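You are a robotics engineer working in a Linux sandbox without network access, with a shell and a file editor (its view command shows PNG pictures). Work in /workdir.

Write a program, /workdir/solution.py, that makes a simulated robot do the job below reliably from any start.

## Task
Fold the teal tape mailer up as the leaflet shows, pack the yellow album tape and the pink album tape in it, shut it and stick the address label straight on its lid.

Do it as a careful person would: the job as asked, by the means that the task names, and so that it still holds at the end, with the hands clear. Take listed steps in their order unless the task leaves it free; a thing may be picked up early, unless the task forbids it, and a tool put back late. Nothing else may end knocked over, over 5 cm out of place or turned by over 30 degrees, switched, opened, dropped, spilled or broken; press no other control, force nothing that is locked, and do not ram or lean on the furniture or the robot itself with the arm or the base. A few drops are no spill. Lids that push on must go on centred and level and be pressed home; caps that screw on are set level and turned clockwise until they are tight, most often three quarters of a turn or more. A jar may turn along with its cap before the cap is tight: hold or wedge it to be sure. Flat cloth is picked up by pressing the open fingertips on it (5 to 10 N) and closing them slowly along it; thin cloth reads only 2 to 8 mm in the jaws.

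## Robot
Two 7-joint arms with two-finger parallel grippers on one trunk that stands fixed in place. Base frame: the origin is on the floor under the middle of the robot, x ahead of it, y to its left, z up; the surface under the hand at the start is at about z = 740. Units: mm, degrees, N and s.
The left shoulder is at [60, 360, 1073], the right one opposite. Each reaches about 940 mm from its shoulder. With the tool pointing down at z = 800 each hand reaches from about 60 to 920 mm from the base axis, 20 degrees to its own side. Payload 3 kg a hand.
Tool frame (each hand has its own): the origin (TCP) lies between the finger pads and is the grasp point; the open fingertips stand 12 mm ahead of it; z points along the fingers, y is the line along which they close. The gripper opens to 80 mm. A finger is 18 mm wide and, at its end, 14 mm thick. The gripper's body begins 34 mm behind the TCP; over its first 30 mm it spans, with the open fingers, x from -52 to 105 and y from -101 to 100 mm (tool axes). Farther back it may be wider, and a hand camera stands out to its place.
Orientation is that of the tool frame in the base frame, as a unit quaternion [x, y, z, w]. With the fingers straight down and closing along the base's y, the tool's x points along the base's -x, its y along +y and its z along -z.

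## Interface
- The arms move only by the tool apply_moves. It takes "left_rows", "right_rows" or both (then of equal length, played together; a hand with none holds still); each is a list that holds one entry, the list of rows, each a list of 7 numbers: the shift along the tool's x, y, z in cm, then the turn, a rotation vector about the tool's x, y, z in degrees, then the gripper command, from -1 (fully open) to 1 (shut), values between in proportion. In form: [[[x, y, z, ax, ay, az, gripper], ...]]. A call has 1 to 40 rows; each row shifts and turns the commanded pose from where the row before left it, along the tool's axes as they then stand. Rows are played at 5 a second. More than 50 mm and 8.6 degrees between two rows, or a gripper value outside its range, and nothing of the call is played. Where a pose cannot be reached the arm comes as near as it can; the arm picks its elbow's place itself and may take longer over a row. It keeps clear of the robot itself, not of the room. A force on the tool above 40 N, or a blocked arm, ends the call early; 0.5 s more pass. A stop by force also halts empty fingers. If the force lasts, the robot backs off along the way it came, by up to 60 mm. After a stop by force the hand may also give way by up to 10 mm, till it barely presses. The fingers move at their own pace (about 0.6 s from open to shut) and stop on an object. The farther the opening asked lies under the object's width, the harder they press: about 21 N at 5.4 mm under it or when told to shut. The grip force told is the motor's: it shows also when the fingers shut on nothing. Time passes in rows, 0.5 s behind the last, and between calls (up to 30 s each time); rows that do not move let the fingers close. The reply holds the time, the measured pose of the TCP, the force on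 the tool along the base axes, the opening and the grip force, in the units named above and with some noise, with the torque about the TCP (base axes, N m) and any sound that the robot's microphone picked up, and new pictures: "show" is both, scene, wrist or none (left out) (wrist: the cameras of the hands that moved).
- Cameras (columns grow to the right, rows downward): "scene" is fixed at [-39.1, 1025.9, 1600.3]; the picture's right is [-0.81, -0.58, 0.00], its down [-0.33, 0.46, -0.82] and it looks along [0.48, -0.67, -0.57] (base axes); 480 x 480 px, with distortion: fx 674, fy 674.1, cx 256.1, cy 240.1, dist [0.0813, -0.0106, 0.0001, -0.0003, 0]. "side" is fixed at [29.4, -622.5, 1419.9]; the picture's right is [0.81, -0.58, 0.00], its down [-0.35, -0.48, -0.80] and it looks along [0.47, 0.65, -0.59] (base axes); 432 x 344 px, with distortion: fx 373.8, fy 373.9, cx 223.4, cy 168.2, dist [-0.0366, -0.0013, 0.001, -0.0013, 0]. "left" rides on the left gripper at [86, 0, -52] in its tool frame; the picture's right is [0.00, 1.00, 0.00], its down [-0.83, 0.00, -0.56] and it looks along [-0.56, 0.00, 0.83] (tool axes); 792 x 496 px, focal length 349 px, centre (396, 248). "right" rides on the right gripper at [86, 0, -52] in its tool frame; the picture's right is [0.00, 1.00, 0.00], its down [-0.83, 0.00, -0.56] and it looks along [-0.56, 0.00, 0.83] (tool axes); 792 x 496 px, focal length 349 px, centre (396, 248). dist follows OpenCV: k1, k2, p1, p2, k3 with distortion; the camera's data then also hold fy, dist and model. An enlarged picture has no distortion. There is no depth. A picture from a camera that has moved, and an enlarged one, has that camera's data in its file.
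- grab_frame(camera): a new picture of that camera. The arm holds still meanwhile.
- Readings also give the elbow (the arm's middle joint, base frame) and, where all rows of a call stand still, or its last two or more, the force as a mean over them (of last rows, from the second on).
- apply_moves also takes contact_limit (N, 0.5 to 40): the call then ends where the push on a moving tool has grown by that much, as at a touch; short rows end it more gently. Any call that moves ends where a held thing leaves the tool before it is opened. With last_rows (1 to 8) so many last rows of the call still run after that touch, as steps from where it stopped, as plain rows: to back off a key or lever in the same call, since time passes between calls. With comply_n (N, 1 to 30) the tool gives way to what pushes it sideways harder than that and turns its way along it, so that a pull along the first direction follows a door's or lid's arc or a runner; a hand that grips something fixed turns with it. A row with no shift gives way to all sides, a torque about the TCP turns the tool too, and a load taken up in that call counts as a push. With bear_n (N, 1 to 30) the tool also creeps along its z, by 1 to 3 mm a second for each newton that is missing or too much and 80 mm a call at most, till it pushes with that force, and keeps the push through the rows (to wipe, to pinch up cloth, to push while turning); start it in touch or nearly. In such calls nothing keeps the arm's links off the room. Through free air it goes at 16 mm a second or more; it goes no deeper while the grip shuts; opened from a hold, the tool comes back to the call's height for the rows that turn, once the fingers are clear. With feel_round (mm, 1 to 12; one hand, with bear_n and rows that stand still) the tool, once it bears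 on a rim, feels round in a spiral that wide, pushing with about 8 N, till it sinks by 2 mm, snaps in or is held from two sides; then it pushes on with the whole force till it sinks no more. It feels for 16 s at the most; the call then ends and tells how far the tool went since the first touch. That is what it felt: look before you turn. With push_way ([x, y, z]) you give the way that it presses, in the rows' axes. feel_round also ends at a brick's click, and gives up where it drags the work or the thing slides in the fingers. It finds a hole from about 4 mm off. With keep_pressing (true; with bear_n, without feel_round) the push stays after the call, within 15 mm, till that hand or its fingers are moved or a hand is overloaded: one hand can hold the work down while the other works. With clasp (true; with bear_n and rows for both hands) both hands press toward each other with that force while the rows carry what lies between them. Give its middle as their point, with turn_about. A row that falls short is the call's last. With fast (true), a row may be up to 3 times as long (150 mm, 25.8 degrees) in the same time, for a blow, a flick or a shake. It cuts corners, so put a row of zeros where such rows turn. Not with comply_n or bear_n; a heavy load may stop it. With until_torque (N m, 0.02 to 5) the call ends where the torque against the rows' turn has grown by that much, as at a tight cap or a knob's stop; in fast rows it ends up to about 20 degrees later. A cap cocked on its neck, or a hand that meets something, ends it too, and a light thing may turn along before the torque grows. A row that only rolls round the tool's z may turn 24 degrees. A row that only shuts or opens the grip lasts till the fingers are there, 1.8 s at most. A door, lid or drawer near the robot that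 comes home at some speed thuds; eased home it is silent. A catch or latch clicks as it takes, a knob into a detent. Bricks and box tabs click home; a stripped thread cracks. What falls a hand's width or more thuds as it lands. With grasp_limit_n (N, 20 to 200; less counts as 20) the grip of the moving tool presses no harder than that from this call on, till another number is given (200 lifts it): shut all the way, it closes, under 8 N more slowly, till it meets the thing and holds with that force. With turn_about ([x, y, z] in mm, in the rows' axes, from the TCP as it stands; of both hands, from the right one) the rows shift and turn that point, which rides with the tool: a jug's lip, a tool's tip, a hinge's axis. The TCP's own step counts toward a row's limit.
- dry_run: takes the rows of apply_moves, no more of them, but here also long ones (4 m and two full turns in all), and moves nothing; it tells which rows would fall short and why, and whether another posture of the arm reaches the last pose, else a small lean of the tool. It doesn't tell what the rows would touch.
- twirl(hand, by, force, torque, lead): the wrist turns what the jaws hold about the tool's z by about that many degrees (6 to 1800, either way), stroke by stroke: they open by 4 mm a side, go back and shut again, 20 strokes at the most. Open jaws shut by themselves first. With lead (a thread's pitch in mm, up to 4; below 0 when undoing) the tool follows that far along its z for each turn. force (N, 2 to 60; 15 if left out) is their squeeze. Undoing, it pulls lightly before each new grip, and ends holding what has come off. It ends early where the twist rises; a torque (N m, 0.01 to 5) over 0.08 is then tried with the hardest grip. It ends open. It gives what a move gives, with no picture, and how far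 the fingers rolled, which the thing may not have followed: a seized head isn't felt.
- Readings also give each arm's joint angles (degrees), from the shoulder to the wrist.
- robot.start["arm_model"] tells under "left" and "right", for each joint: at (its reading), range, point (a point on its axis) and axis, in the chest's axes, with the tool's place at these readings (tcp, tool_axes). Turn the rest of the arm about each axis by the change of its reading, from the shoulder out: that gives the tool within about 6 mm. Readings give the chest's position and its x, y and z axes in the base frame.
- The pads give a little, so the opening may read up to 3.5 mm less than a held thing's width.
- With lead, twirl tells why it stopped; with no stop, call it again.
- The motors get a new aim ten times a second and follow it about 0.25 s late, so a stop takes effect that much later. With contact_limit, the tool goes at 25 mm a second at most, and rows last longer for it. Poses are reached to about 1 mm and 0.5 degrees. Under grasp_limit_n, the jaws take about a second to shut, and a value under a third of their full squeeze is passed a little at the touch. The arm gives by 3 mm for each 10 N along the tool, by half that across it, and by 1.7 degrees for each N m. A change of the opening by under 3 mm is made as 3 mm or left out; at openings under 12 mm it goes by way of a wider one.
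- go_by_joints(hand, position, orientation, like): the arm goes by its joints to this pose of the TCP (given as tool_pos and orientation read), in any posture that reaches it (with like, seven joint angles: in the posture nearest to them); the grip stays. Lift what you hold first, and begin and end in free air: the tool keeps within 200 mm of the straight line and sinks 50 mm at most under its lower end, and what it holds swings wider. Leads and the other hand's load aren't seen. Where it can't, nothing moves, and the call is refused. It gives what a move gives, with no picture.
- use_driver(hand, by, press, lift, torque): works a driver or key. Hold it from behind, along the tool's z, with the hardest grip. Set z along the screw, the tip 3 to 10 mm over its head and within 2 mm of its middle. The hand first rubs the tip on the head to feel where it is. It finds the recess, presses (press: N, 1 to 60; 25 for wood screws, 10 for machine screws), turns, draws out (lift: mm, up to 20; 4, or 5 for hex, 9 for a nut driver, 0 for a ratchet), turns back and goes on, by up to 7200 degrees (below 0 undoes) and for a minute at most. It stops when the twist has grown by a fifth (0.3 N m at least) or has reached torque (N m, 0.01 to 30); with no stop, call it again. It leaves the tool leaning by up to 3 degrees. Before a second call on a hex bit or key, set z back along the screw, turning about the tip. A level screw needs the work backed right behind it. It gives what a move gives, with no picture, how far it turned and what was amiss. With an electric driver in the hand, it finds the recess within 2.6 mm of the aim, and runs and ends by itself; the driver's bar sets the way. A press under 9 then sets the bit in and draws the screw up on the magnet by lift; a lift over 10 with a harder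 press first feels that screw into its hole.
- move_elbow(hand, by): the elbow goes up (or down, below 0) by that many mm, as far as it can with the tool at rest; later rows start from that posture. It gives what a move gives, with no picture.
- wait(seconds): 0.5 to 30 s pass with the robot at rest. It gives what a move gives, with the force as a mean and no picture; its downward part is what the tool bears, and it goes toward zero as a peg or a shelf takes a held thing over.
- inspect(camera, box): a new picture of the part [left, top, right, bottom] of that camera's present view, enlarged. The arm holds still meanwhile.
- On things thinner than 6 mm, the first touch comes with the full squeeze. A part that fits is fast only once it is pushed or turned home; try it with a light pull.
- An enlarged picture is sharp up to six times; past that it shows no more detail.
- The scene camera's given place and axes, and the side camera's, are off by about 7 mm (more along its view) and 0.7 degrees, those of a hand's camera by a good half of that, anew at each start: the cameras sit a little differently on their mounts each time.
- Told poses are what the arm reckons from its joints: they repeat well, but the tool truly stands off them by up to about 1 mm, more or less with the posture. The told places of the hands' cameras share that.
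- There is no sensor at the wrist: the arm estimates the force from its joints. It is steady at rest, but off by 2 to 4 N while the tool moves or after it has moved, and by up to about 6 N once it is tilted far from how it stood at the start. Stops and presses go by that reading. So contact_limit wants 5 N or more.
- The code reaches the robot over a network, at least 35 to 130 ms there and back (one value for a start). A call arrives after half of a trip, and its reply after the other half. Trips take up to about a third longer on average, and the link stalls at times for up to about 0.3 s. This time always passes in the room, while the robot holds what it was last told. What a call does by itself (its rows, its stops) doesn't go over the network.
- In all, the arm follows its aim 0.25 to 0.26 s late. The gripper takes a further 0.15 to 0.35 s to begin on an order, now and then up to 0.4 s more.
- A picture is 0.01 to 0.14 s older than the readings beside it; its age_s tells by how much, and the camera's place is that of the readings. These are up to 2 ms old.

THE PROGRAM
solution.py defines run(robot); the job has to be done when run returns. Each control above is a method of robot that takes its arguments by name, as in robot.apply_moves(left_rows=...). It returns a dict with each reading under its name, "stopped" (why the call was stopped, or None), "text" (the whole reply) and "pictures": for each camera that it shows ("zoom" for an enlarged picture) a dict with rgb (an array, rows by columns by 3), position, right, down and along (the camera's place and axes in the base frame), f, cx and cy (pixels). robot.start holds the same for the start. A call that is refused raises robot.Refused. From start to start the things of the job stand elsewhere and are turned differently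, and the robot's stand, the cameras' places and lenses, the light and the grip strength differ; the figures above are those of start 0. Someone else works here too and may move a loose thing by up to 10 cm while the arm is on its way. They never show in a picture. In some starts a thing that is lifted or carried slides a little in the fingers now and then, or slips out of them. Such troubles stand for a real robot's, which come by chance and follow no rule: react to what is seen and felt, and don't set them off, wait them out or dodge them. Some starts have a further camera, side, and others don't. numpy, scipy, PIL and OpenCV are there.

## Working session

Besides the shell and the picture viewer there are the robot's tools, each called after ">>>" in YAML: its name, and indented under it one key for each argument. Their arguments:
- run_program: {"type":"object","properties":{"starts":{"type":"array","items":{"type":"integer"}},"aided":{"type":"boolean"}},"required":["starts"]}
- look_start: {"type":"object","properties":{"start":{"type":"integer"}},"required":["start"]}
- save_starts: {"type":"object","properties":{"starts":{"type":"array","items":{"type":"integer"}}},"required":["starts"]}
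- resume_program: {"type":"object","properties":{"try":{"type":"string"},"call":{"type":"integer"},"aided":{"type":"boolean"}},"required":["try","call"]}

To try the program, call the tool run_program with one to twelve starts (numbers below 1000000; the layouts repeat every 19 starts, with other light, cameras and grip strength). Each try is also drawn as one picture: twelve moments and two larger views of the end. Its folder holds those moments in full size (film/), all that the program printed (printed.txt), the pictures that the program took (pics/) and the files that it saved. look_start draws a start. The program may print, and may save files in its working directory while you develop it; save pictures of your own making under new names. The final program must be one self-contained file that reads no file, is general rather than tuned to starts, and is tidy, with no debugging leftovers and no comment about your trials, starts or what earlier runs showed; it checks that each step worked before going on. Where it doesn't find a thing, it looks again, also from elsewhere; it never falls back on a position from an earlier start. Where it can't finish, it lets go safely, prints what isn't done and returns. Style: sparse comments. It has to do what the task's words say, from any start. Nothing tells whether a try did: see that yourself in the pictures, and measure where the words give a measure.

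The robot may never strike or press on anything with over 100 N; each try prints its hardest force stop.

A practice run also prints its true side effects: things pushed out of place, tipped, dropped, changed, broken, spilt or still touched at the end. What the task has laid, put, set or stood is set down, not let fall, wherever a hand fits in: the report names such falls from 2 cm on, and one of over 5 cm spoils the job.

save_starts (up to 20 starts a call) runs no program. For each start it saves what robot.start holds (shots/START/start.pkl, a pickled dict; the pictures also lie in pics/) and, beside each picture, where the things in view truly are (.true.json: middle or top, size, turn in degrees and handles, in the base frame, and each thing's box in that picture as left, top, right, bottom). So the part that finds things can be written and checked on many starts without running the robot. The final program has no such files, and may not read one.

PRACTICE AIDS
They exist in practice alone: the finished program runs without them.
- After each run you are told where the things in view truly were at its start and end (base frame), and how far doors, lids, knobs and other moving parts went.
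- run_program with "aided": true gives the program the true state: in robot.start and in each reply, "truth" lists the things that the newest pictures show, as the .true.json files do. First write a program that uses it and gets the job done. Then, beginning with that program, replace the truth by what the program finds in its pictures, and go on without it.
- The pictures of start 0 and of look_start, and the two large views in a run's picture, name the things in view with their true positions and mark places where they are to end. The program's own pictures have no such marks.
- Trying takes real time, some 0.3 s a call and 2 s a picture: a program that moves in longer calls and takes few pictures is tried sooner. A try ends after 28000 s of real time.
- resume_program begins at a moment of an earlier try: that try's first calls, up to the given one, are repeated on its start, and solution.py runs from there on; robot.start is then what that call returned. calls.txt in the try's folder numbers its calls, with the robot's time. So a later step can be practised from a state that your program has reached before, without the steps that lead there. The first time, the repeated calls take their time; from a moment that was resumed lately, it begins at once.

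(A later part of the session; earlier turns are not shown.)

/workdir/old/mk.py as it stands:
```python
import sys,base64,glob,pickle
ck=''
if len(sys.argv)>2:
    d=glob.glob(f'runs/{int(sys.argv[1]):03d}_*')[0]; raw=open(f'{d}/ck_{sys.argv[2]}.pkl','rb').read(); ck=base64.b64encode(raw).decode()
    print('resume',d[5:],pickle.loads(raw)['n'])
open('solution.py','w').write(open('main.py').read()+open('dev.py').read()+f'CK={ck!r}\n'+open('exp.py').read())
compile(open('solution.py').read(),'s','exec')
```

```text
truly, at the start (base frame, mm): teal tape mailer middle [416.0, -14.0, 741.0], turned -74.0 degrees; yellow album tape middle [494.0, -341.0, 783.0], turned 144.0 degrees; teal tape mailer inside top [420.0, -12.0, 743.0], turned -74.0 degrees; pink album tape middle [452.0, -398.0, 783.0], turned 144.0 degrees; address label middle [394.0, 393.0, 815.0], turned -93.0 degrees; tape holder middle [473.0, -369.0, 751.0], turned 144.0 degrees; teal tape mailer right inner wall middle [466.0, -193.0, 741.0], turned to 0.0 degrees (shut 90.0, open 0.0); teal tape mailer right wall top middle [457.0, -161.0, 741.0], turned to 0.0 degrees (shut 90.0, open 0.0); teal tape mailer right outer wall middle [448.0, -128.0, 741.0], turned to -0.0 degrees (shut 90.0, open 0.0); teal tape mailer right front ear middle [363.0, -143.0, 741.0], turned to -0.0 degrees (shut 90.0, open 0.0); preamp tube middle [470.0, -507.0, 780.0], turned -90.0 degrees; teal tape mailer left lid wing middle [555.0, 129.0, 741.0], turned to 0.0 degrees (shut 90.0, open 0.0); power tube middle [535.0, -507.0, 794.0], turned -90.0 degrees; teal tape mailer left back ear middle [468.0, 115.0, 741.0], turned to 0.0 degrees (shut 90.0, open 0.0); teal tape mailer right back ear middle [528.0, -96.0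, 741.0], turned to 0.0 degrees (shut 90.0, open 0.0); teal tape mailer left wall top middle [374.0, 134.0, 741.0], turned to 0.0 degrees (shut 90.0, open 0.0)
truly, at the end (base frame, mm): teal tape mailer middle [437.0, 1.0, 741.0], turned -89.0 degrees; yellow album tape middle [457.0, 0.0, 751.0], turned 91.0 degrees; teal tape mailer inside top [441.0, 1.0, 743.0], turned -89.0 degrees; pink album tape middle [456.0, 0.0, 768.0], turned 91.0 degrees; address label middle [437.0, -19.0, 802.0], turned -90.0 degrees; teal tape mailer left wall top middle [436.0, 86.0, 803.0], turned to 83.3 degrees (shut 90.0, open 0.0); teal tape mailer right wall top middle [438.0, -84.0, 803.0], turned to 81.9 degrees (shut 90.0, open 0.0); teal tape mailer left outer wall middle [436.0, 90.0, 772.0], turned to 89.6 degrees (shut 90.0, open 0.0); teal tape mailer left front ear middle [404.0, 86.0, 771.0], turned to 89.5 degrees (shut 90.0, open 0.0); label feeder middle [432.0, 391.0, 777.0], turned -93.0 degrees; teal tape mailer left lid wing middle [437.0, 75.0, 778.0], turned to 98.0 degrees (shut 90.0, open 0.0); teal tape mailer left inner wall middle [436.0, 83.0, 773.0], turned to 96.0 degrees (shut 90.0, open 0.0); teal tape mailer right outer wall middle [438.0, -87.0, 772.0], turned to 89.6 degrees (shut 90.0, open 0.0); teal tape mailer right front ear middle [406.0, -84.0, 771.0], turned to 89.5 degrees (shut 90.0, open 0.0); teal tape mailer right lid wing middle [438.0, -73.0, 778.0], turned to 98.4 degrees (shut 90.0, open 0.0); teal tape mailer right inner wall middle [438.0, -80.0, 773.0], turned to 97.4 degrees (shut 90.0, open 0.0)
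truly, parts that move: teal tape mailer right inner wall turns from 90 (shut) to 0 (open) degrees: 0 at the start, 0 to 120.5 on the way, 97.4 at the end; teal tape mailer right wall top turns from 90 (shut) to 0 (open) degrees: 0 at the start, 0 to 82.1 on the way, 81.9 at the end; teal tape mailer right outer wall turns from 90 (shut) to 0 (open) degrees: -0 at the start, -0.9 to 99.3 on the way, 89.6 at the end; teal tape mailer right front ear turns from 90 (shut) to 0 (open) degrees: -0 at the start, -0 to 140.9 on the way, 89.5 at the end; teal tape mailer left lid wing turns from 90 (shut) to 0 (open) degrees: 0 at the start, -3.1 to 167.7 on the way, 98 at the end; teal tape mailer left back ear turns from 90 (shut) to 0 (open) degrees: 0 at the start, 0 to 134.1 on the way, 89.5 at the end; teal tape mailer right back ear turns from 90 (shut) to 0 (open) degrees: 0 at the start, -0.1 to 128.6 on the way, 89.5 at the end; teal tape mailer left wall top turns from 90 (shut) to 0 (open) degrees: 0 at the start, 0 to 99.1 on the way, 83.3 at the end
The mailer is folded, packed, shut and labelled.

start 237: the program ran to its end; ended at 517 s after 226 calls; force stops 0; side effects: none; picture: runs/129_start237/film.png
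truly, at the start (base frame, mm): teal tape mailer middle [352.0, -17.0, 741.0], turned -101.0 degrees; yellow album tape middle [461.0, -409.0, 783.0], turned 2.0 degrees; teal tape mailer inside top [355.0, -18.0, 743.0], turned -101.0 degrees; pink album tape middle [458.0, -339.0, 783.0], turned 2.0 degrees; address label middle [395.0, 273.0, 815.0], turned -90.0 degrees; mailer leaflet middle [635.0, 331.0, 873.0], turned -84.0 degrees; teal tape mailer left lid wing middle [541.0, 46.0, 741.0], turned to 0.0 degrees (shut 90.0, open 0.0); teal tape mailer left back ear middle [457.0, 74.0, 741.0], turned to 0.0 degrees (shut 90.0, open 0.0); label feeder middle [433.0, 273.0, 777.0], turned -90.0 degrees; teal tape mailer left inner wall middle [388.0, 165.0, 741.0], turned to 0.0 degrees (shut 90.0, open 0.0); teal tape mailer left wall top middle [382.0, 133.0, 741.0], turned to 0.0 degrees (shut 90.0, open 0.0); teal tape mailer left outer wall middle [375.0, 99.0, 741.0], turned to -0.0 degrees (shut 90.0, open 0.0); tape holder middle [460.0, -374.0, 751.0], turned 2.0 degrees; teal tape mailer lid middle [521.0, -51.0, 741.0], turned to -0.0 degrees (shut 90.0, open 0.0); teal tape mailer back wall middle [437.0, -34.0, 741.0], turned to -0.0 degrees (shut 90.0, open 0.0); teal tape mailer tuck flap middle [601.0, -67.0, 741.0], turned to -0.0 degrees (shut 90.0, open 0.0)
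truly, at the end (base frame, mm): teal tape mailer middle [419.0, -43.0, 741.0], turned -90.0 degrees; yellow album tape middle [438.0, -44.0, 751.0], turned 90.0 degrees; teal tape mailer inside top [423.0, -43.0, 743.0], turned -90.0 degrees; pink album tape middle [438.0, -44.0, 768.0], turned 90.0 degrees; address label middle [418.0, -61.0, 802.0], turned -90.0 degrees; teal tape mailer left wall top middle [418.0, 42.0, 803.0], turned to 83.8 degrees (shut 90.0, open 0.0); label feeder middle [433.0, 273.0, 777.0], turned -90.0 degrees; teal tape mailer right wall top middle [419.0, -128.0, 803.0], turned to 83.1 degrees (shut 90.0, open 0.0); teal tape mailer left outer wall middle [418.0, 46.0, 772.0], turned to 89.6 degrees (shut 90.0, open 0.0); teal tape mailer left lid wing middle [419.0, 31.0, 778.0], turned to 98.6 degrees (shut 90.0, open 0.0); teal tape mailer left inner wall middle [418.0, 39.0, 773.0], turned to 95.5 degrees (shut 90.0, open 0.0); teal tape mailer left front ear middle [386.0, 42.0, 771.0], turned to 89.5 degrees (shut 90.0, open 0.0); teal tape mailer right outer wall middle [419.0, -131.0, 772.0], turned to 89.6 degrees (shut 90.0, open 0.0); teal tape mailer left back ear middle [449.0, 42.0, 770.0], turned to 89.5 degrees (shut 90.0, open 0.0); teal tape mailer right lid wing middle [420.0, -117.0, 778.0], turned to 97.8 degrees (shut 90.0, open 0.0); teal tape mailer right front ear middle [387.0, -128.0, 771.0], turned to 89.5 degrees (shut 90.0, open 0.0)
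truly, parts that move: teal tape mailer left lid wing turns from 90 (shut) to 0 (open) degrees: 0 at the start, -4.2 to 169.7 on the way, 98.6 at the end; teal tape mailer left back ear turns from 90 (shut) to 0 (open) degrees: 0 at the start, 0 to 130 on the way, 89.5 at the end; teal tape mailer left inner wall turns from 90 (shut) to 0 (open) degrees: 0 at the start, 0 to 110.6 on the way, 95.5 at the end; teal tape mailer left wall top turns from 90 (shut) to 0 (open) degrees: 0 at the start, 0 to 99.1 on the way, 83.8 at the end; teal tape mailer left outer wall turns from 90 (shut) to 0 (open) degrees: -0 at the start, -0 to 90.4 on the way, 89.6 at the end; teal tape mailer lid turns from 90 (shut) to 0 (open) degrees: -0 at the start, -5.8 to 91.5 on the way, 91.5 at the end; teal tape mailer back wall turns from 90 (shut) to 0 (open) degrees: -0 at the start, -0 to 136.5 on the way, 90.9 at the end; teal tape mailer tuck flap turns from 90 (shut) to 0 (open) degrees: -0 at the start, -1.4 to 110.3 on the way, 88.1 at the end
The mailer is folded, packed, shut and labelled.
```

```bash
cd /workdir; for s in 230 235; do echo $s $(ls runs/129_start$s/pics/*.png | xargs -n1 basename | sed 's/.png//' | tr '\n' ' '); done; tail -75 runs/129_start230/calls.txt | tr '\n' ';'; cat keep.sh; cat mk.py; cat sites.py | head -60; ls e_*.py
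```

```text
230 000_left 000_right 000_scene 000_side 006_left 007_right 012_left 013_right 016_left 017_right 022_left 023_right 026_left 027_right 052_left 130_right 131_left 132_right 133_left 135_right 137_right 144_left 145_right 152_right 153_left 154_right 163_right 164_left 165_right 166_left 167_right 169_right 176_left 177_right 183_right 184_left 185_right 229_left 230_right 231_left 232_right 233_left 234_right 238_left 250_right 258_left 259_right 263_left 275_right 282_left 283_right 287_left 299_right
235 000_left 000_right 000_scene 000_side 006_left 007_right 012_left 013_right 016_left 017_right 022_left 023_right 026_right 027_left 052_right 137_right 138_left 139_right 140_left 141_right 144_right 156_left 157_right 158_right 159_right 160_right 161_left 162_right 164_right 171_left 172_right 179_right 180_left 181_right 190_right 191_left 192_right 193_right 194_right 195_right 197_right 211_left 212_right 218_right 219_left 220_right
186 444.9 s go_by_joints;187 446.5 s go_by_joints;188 446.6 s grab_frame;189 446.6 s grab_frame;190 446.9 s grab_frame;191 447.0 s grab_frame;192 447.1 s grab_frame;193 447.2 s grab_frame;194 447.4 s dry_run;195 447.5 s dry_run;196 451.9 s apply_moves;197 451.9 s grab_frame;198 455.1 s apply_moves;199 458.5 s apply_moves;200 460.3 s apply_moves;201 462.9 s apply_moves;202 464.2 s apply_moves;203 468.3 s go_by_joints;204 469.0 s apply_moves;205 469.8 s go_by_joints;206 471.4 s apply_moves;207 476.4 s apply_moves;208 476.4 s grab_frame;209 479.5 s apply_moves;210 482.4 s apply_moves;211 483.2 s apply_moves;212 488.0 s apply_moves;213 491.8 s go_by_joints;214 493.1 s go_by_joints;215 493.1 s grab_frame;216 493.2 s grab_frame;217 493.4 s dry_run;218 493.5 s dry_run;219 496.3 s apply_moves;220 496.3 s grab_frame;221 498.4 s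 apply_moves;222 501.3 s apply_moves;223 503.1 s apply_moves;224 505.7 s apply_moves;225 506.9 s apply_moves;226 510.2 s go_by_joints;227 511.0 s apply_moves;228 511.8 s go_by_joints;229 513.4 s apply_moves;230 518.4 s apply_moves;231 518.4 s grab_frame;232 521.5 s apply_moves;233 524.5 s apply_moves;234 525.2 s apply_moves;235 530.0 s apply_moves;236 534.3 s go_by_joints;237 535.6 s go_by_joints;238 535.7 s grab_frame;239 535.8 s grab_frame;240 536.0 s dry_run;241 536.1 s dry_run;242 538.9 s apply_moves;243 538.9 s grab_frame;244 541.0 s apply_moves;245 544.6 s apply_moves;246 546.4 s apply_moves;247 549.0 s apply_moves;248 550.3 s apply_moves;249 553.7 s go_by_joints;250 554.5 s apply_moves;251 555.3 s go_by_joints;252 556.9 s apply_moves;253 561.9 s apply_moves;254 561.9 s grab_frame;255 564.9 s apply_moves;256 568.3 s apply_moves;257 569.1 s apply_moves;258 573.9 s apply_moves;259 577.8 s go_by_joints;260 579.1 s go_by_joints;#!/bin/bash
for d in runs/$1_*; do n=$(basename $d); mkdir -p data/$n; cp -r $d/pics/* data/$n/ 2>/dev/null; cp $d/known.pkl $d/snaps.pkl data/$n/ 2>/dev/null; done
import sys,base64,glob,pickle,os
def source(exp='exp.py',ck=''):
    return ''.join(open(f).read() for f in('p_base.py','p_eyes.py','p_job.py','dev.py') if os.path.exists(f))+f'CK={ck!r}\n'+open(exp).read()
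if __name__=='__main__':
    ck=''
    if len(sys.argv)>2:
        a=sys.argv[1].split(':'); d=glob.glob(f'runs/{int(a[0]):03d}_*'+('' if len(a)<2 else 'start'+a[1]))[0]; raw=open(f'{d}/ck_{sys.argv[2]}.pkl','rb').read(); ck=base64.b64encode(raw).decode()
        print('resume',d[5:],pickle.loads(raw)['n'])
    s=source(ck=ck); compile(s,'s','exec'); open('solution.py','w').write(s)
SITES={0: (356, 8), 1: (356, 58), 2: (306, -44), 3: (256, 5), 4: (306, -46), 5: (256, 49), 6: (356, 6), 7: (406, -104), 8: (306, 1), 9: (256, -49), 10: (406, -39), 11: (306, 54), 12: (406, 108), 13: (356, 1), 14: (256, -92), 15: (206, -100), 16: (256, 53), 17: (306, 55), 18: (356, 10)}
BOXES={0: (568.0, 45.0), 1: (542.0, 109.0), 2: (467.0, -25.0), 3: (420.0, -22.0), 4: (496.0, -76.0), 5: (368.0, 63.0), 6: (533.0, 39.0), 7: (540.0, -81.0), 8: (416.0, -14.0), 9: (352.0, -17.0), 10: (535.0, -75.0), 11: (433.0, 53.0), 12: (551.0, 123.0), 13: (436.0, 10.0), 14: (408.0, -47.0), 15: (386.0, -57.0), 16: (447.0, 59.0), 17: (496.0, 36.0), 18: (437.0, -33.0)}
def layout_of(j):
    c=j.true('teal tape mailer')['centre']
    return min(BOXES,key=lambda s:np.hypot(BOXES[s][0]-c[0],BOXES[s][1]-c[1]))
e_drop.py
e_drop2.py
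e_drop3.py
e_full.py
e_lid.py
e_lock.py
e_rest.py
e_roll.py
e_sq.py
e_survey.py
e_t.py
e_tip.py
```

View /workdir/runs/129_start230/film.png

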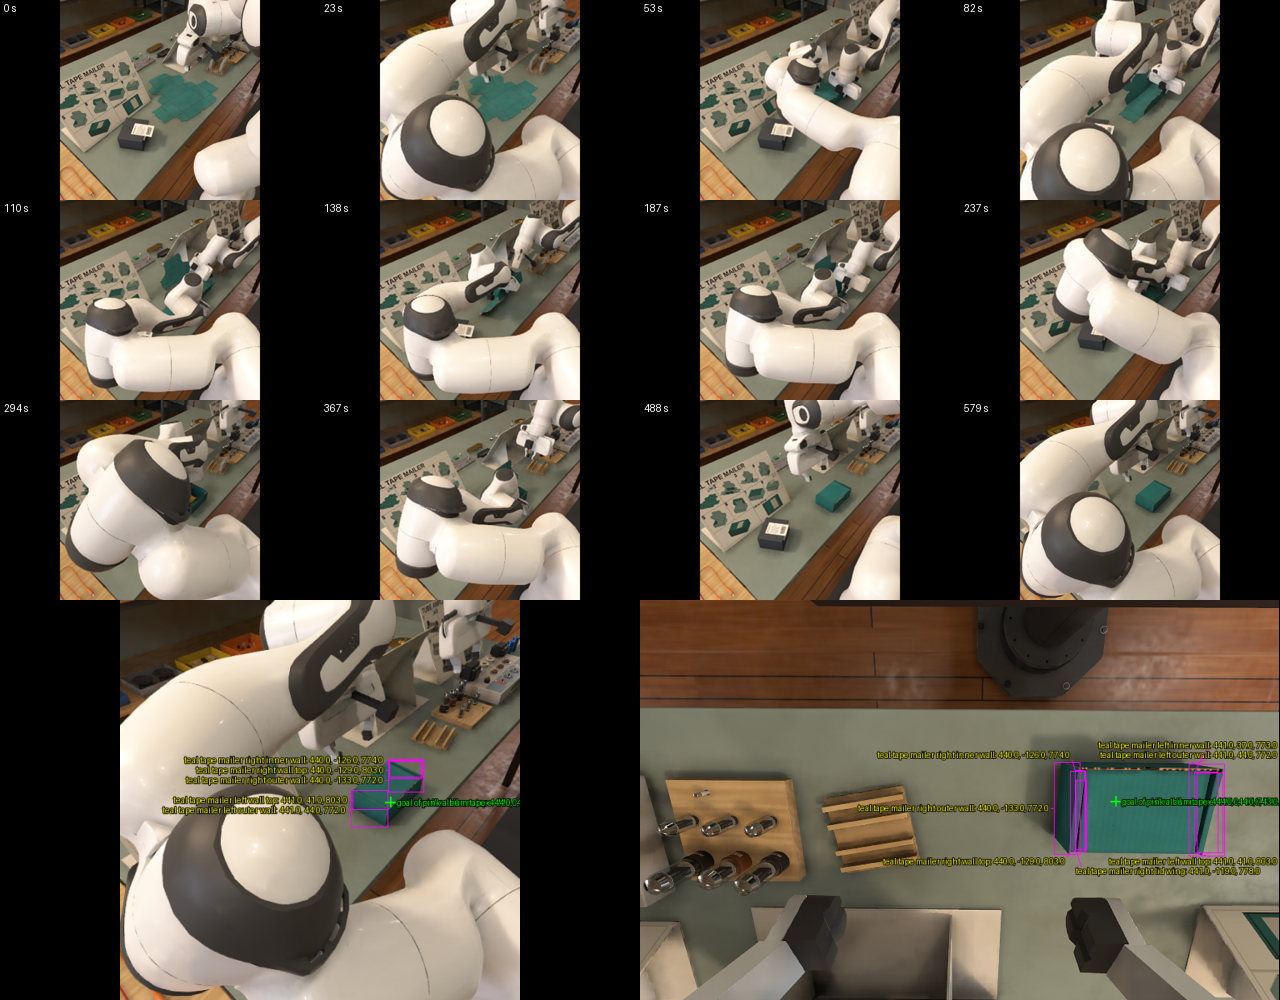

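View /workdir/runs/129_start235/film.png

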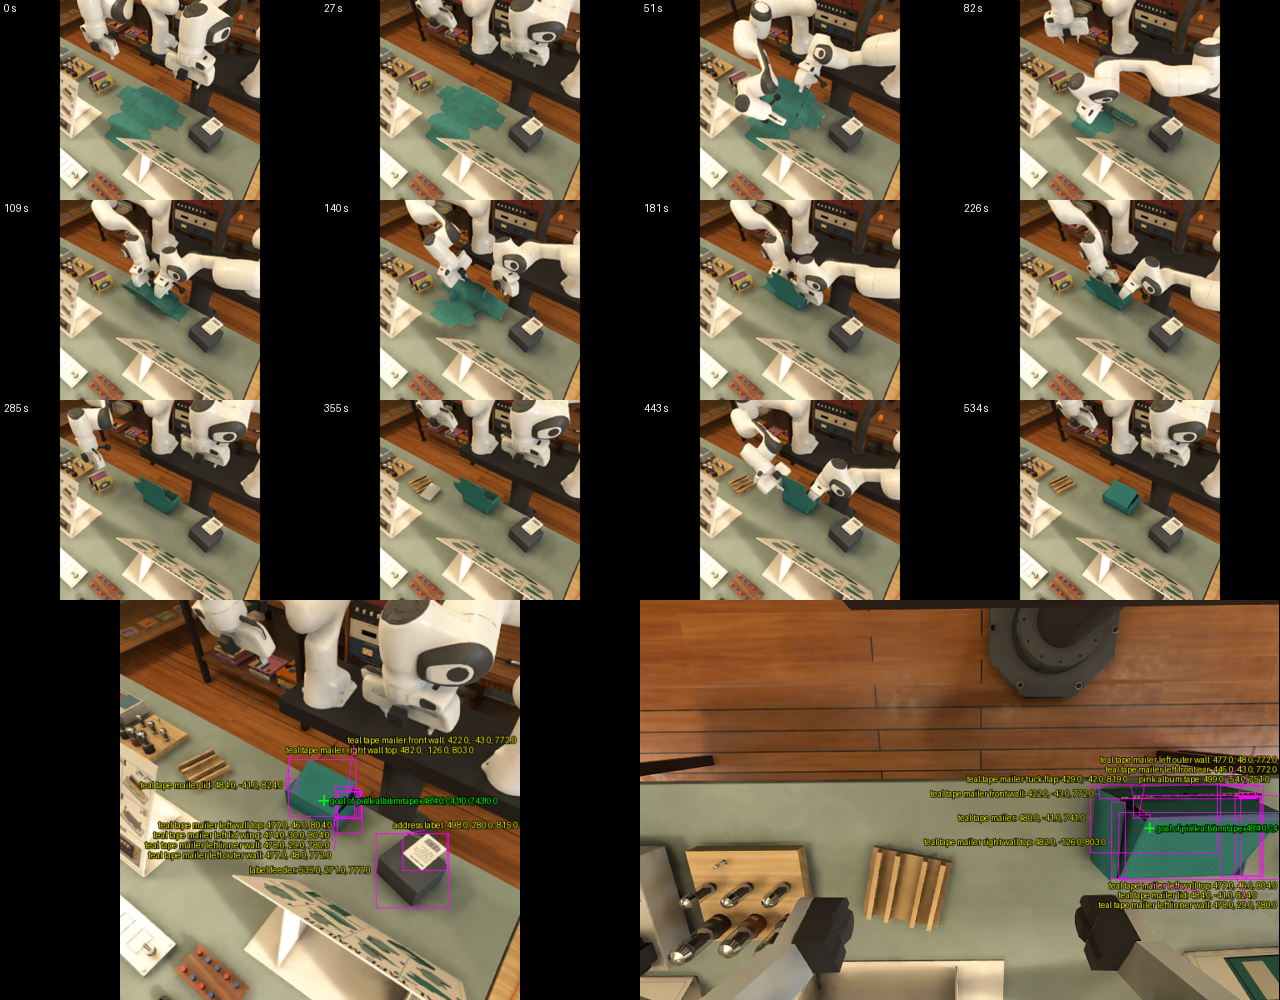

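```bash
cd /workdir; python3 - <<'E'
import cv2,numpy as np
def m(s,names,out,per=3,size=(475,298)):
    ims=[]
    for n in names:
        im=cv2.imread(f'runs/129_start{s}/pics/{n}.png'); im=cv2.resize(im,size,interpolation=cv2.INTER_AREA)
        cv2.putText(im,f'{s} {n}',(4,16),0,0.55,(255,255,255),2); ims.append(im)
    while len(ims)%per: ims.append(ims[0]*0)
    cv2.imwrite(out,np.vstack([np.hstack(ims[i:i+per]) for i in range(0,len(ims),per)]))
m(230,['233_left','238_left','250_right','258_left','263_left','275_right','282_left','287_left','299_right'],'v/a.png')
m(235,['138_left','139_right','157_right','172_right','181_right','192_right','212_right','219_left','220_right'],'v/b.png')
E
cat p_eyes.py | grep -v '#D'
```

```text
# ---- seeing

def teal(r, g, b):
    return np.clip((g - r) / (g + r + 20) / 0.4, -0.1, 1.5)


def wood(r, g, b):
    return np.clip((r - g) / (r + g + 20) / 0.15, -0.2, 1.3)


def not_wood(r, g, b):
    return -wood(r, g, b)


def rosy(r, g, b):
    return (r + b - 2 * g) / (r + g + b + 30)


def pale(r, g, b):
    return np.sqrt((r + g + b) / 300)


def colour(r, g, b):
    return 4 * np.log(np.dstack([r, g, b]) + 25)


def block(us, vs, zs):
    return np.array([(u, v, z) for u in us for v in vs for z in zs], float)


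class Shape:
    """Convex parts, or else anticlockwise chains of edges, inside which a feature of the picture is higher than outside."""

    def __init__(self, feature, *parts, convex=True):
        self.feature, self.parts, self.convex = feature, [np.array(part, float) for part in parts], convex

    def outline(self, eye, spacing):
        """Points on the outline as it is seen from eye, with their outward normals."""
        points, normals = [], []
        for part in self.parts:
            if self.convex:
                order = ConvexHull((part - eye)[:, :2] / (eye - part)[:, 2:]).vertices
                part = part[[*order, order[0]]]
            for a, b in zip(part, part[1:]):
                n = max(1, round(np.linalg.norm(b - a) / spacing))
                normal = np.cross(b - a, eye - a)
                points += [a + (b - a) * (k + 0.5) / n for k in range(n)]
                normals += [normal / np.linalg.norm(normal)] * n
        return np.array(points), np.array(normals)


HALF = [(282.7, 0), (282.7, 52), (276, 66), (262, 72.6), (227, 72.6), (221, 78.5), (202.5, 129), (167, 129), (144, 114), (127, 96), (119, 80),
        (115.5, 87), (114, 112), (99.5, 137.5), (58, 137.5), (57.7, 150), (53.8, 151), (50.7, 215.5), (-50.7, 215.5), (-53.8, 151), (-57.7, 150),
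        (-58, 137.5), (-99.5, 137.5), (-114, 112), (-115.5, 87), (-117.6, 85), (-117.6, 11), (-110, 7.3), (-107, 0)]
BLANK = Shape(teal, [(u, v, 2.8) for u, v in HALF], [(u, -v, 2.8) for u, v in HALF[::-1]], convex=False)
WINGS = Shape(teal, [(u - 56.5, v, 1.4) for u, v in HALF[3:11]], [(u - 56.5, -v, 1.4) for u, v in HALF[10:2:-1]], convex=False)
BOX = Shape(teal, block((-58, 58), (-89.4, 89.4), (0, 63)), block((-54.3, 58), (-89.4, 89.4), [62.5]))
MAT_FRONT = Shape(not_wood, [(0, 560, 0), (0, -560, 0)], convex=False)
MAT_END = Shape(not_wood, [(220, 0, 0), (0, 0, 0)], convex=False)
HOLDER = Shape(wood, block((-60, 60), (-62.5, 62.5), (0, 8)))
TAPE_TOP = block((-54.5, 54.5), (-8.5, 8.5), [78])
STANDING, LYING = (Shape(colour, block((-54.5, 54.5), (-v, v), [z]), block((-54.5, 54.5), (-v, v), (0, z))) for v, z in ((8.5, 70), (35, 17)))
ON_FEEDER = Shape(pale, block((-45, 45), (-30, 30), [75]))
ON_LID = Shape(pale, block((-45, 45), (-30, 30), [0]))
HANGING = Shape(pale, [(-30, -30, 0), (0, -30, -2), (30, -30, -6), (30, 30, -6), (0, 30, -2), (-30, 30, 0)], convex=False)


class View:
    """A picture from a hand's camera. mount is the shift and turn by which that camera sits off its told place."""

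    before = None  # an earlier view, whose edges do not count

    def __init__(self, picture, mount, opening):
        self.rgb, self.mount, self.shift, self.features = picture['rgb'].astype(np.float32), mount, np.zeros(3), {}
        self.position = np.array(picture['position'], float)
        self.axes = np.array([picture[k] for k in ('right', 'down', 'along')], float).T
        self.f, self.centre = picture['f'], vec(picture['cx'], picture['cy']) - 0.5
        row, column = np.indices(self.rgb.shape[:2])
        aside, low = abs(column - picture['cx']), row - 332
        self.fingers = (low > 0) & (aside > 1.65 * opening - 25) & (aside < 1.8 * opening + 73 + low * (0.7 + 0.006 * opening))

    def eye(self):
        return self.position + self.shift + self.axes @ self.mount[:3]

    def pixels(self, points):
        local = (points - self.eye()) @ (self.axes @ rot(self.mount[3:], 1))
        return self.centre + self.f * local[..., :2] / np.maximum(local[..., 2:], 1e-3)

    def sample(self, feature, points, blur=0.7):
        """The feature at a table of points; nan where they are not in sight."""
        if (feature, blur) not in self.features:
            image = cv2.GaussianBlur(feature(*cv2.split(self.rgb)), (0, 0), blur)
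            image[self.fingers] = np.nan
            self.features[feature, blur] = image
        where = np.clip(self.pixels(points), -9, 9999).astype(np.float32)
        return cv2.remap(self.features[feature, blur], where, None, cv2.INTER_LINEAR, borderValue=(np.nan,) * 3)

    def mean(self, feature, frame, us, vs, zs):
        values = self.sample(feature, frame.origin + block(us, vs, zs)[None] @ frame.axes.T)
        return np.nansum(values) / max(np.isfinite(values).sum(), 1)

    def step(self, shape, points, across, blur=0.7):
        """How much the feature falls across these points; for colour, how much it changes."""
        change = self.sample(shape.feature, points - across, blur) - self.sample(shape.feature, points + across, blur)
        change = change if change.ndim == 2 else np.linalg.norm(change, axis=2)
        return change - self.before.step(shape, points, across, blur) if self.before else change

    def match(self, shape, origin, axes, reach):
        """The outline points that have an edge within reach, its pixels and normals, and how many points are in sight."""
        points, normals = shape.outline((self.eye() - origin) @ axes, 5)
        placed, normals = origin + points @ axes.T, normals @ axes.T
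        pixel = normals * np.linalg.norm(placed - self.eye(), axis=1)[:, None] / self.f
        offsets = np.arange(-reach, reach + 0.1, 0.25)
        steps = self.step(shape, placed[:, None] + offsets[:, None] * pixel[:, None], 1.5 * pixel[:, None])
        seen = np.isfinite(steps).all(1)
        best = np.nan_to_num(steps * (1 - 0.3 * (offsets / reach) ** 2)).argmax(1)
        good = seen & (steps[range(len(best)), best] > 0.15) & (abs(offsets[best]) < reach)
        found = placed + offsets[best, None] * pixel
        outward = self.pixels(found + pixel) - self.pixels(found)
        return points[good], self.pixels(found)[good], outward[good] / np.linalg.norm(outward[good], axis=1)[:, None], seen.sum()


def scan(views, shape, near, reach, pitch, turns):
    """The frame near this one in which the shape's outline shows best, and how well it shows."""
    steps = [np.arange(-r, r + 0.1, pitch) for r in np.broadcast_to(reach, 2)]
    origins, best = near.origin + block(*steps, [0]), (-np.inf, near)
    for turn in turns:
        axes, total, count = rot(Z, near.yaw + turn), 0, 0
        for view in views:
            points, normals = shape.outline((view.eye() - near.origin) @ axes, max(1.5 * pitch, 6))
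            fall = view.step(shape, origins[:, None] + points @ axes.T, pitch * normals @ axes.T, max(pitch / 3, 0.7))
            total, count = total + np.nansum(np.minimum(fall, 1), axis=1), count + np.isfinite(fall).sum(1) + 0.25 * len(points)
        score = total / count
        if score.max() > best[0]:
            best = score.max(), Frame(origins[score.argmax()], near.yaw + turn)
    return best[1], best[0]


def fit(views, shape, origin, axes, reaches, give=(30, 30, 0.2, 0.03, 0.03, 10), slack=()):
    """The shift and turn in its own axes that lay the shape on the edges seen, and the share of its outline that fits.
    give is how far each of them may be expected to go; slack lists further (array, give) to be found along with them."""
    x = np.concatenate([np.zeros(6)] + [array for array, _ in slack])
    sigma = np.concatenate([give] + [spread for _, spread in slack])

    def misses(x):
        at = 6
        for array, _ in slack:
            array[:], at = x[at:at + len(array)], at + len(array)
        p, M = origin + axes @ x[:3], axes @ rot(x[3:6], 1)
        return np.concatenate([np.sum((view.pixels(p + points @ M.T) - pixels) * normals, axis=1)
                               for view, (points, pixels, normals, _) in zip(views, matches)])

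    for reach in reaches:
        matches = [view.match(shape, origin + axes @ x[:3], axes @ rot(x[3:6], 1), reach) for view in views]
        x = least_squares(lambda x: np.r_[reach / 2 * np.arctan(misses(x) * 3 / reach), x / sigma], x, x_scale=sigma, max_nfev=15).x
        missed = abs(misses(x))
    return x[:6], np.sum(missed < 2) / max(sum(m[3] for m in matches), 20)


def settle(views, shape, frame, reaches=(5, 3), **how):
    x, share = fit(views, shape, frame.origin, frame.axes, reaches, **how)
    return Frame(frame.at(x[0], x[1], 0), frame.yaw + x[5]), share


def locate(views, shape, near, reach, turn, pitch=8):
    """Where the shape lies, within reach mm and turn degrees of near, and the share of its outline that fits there."""
    frame, _ = scan(views, shape, near, reach, pitch, np.arange(-turn, turn + 1, 6))
    frame, _ = scan(views, shape, frame, 1.5 * pitch, pitch / 4, np.arange(-4.5, 5, 1.5))
    return settle(views, shape, frame)
```

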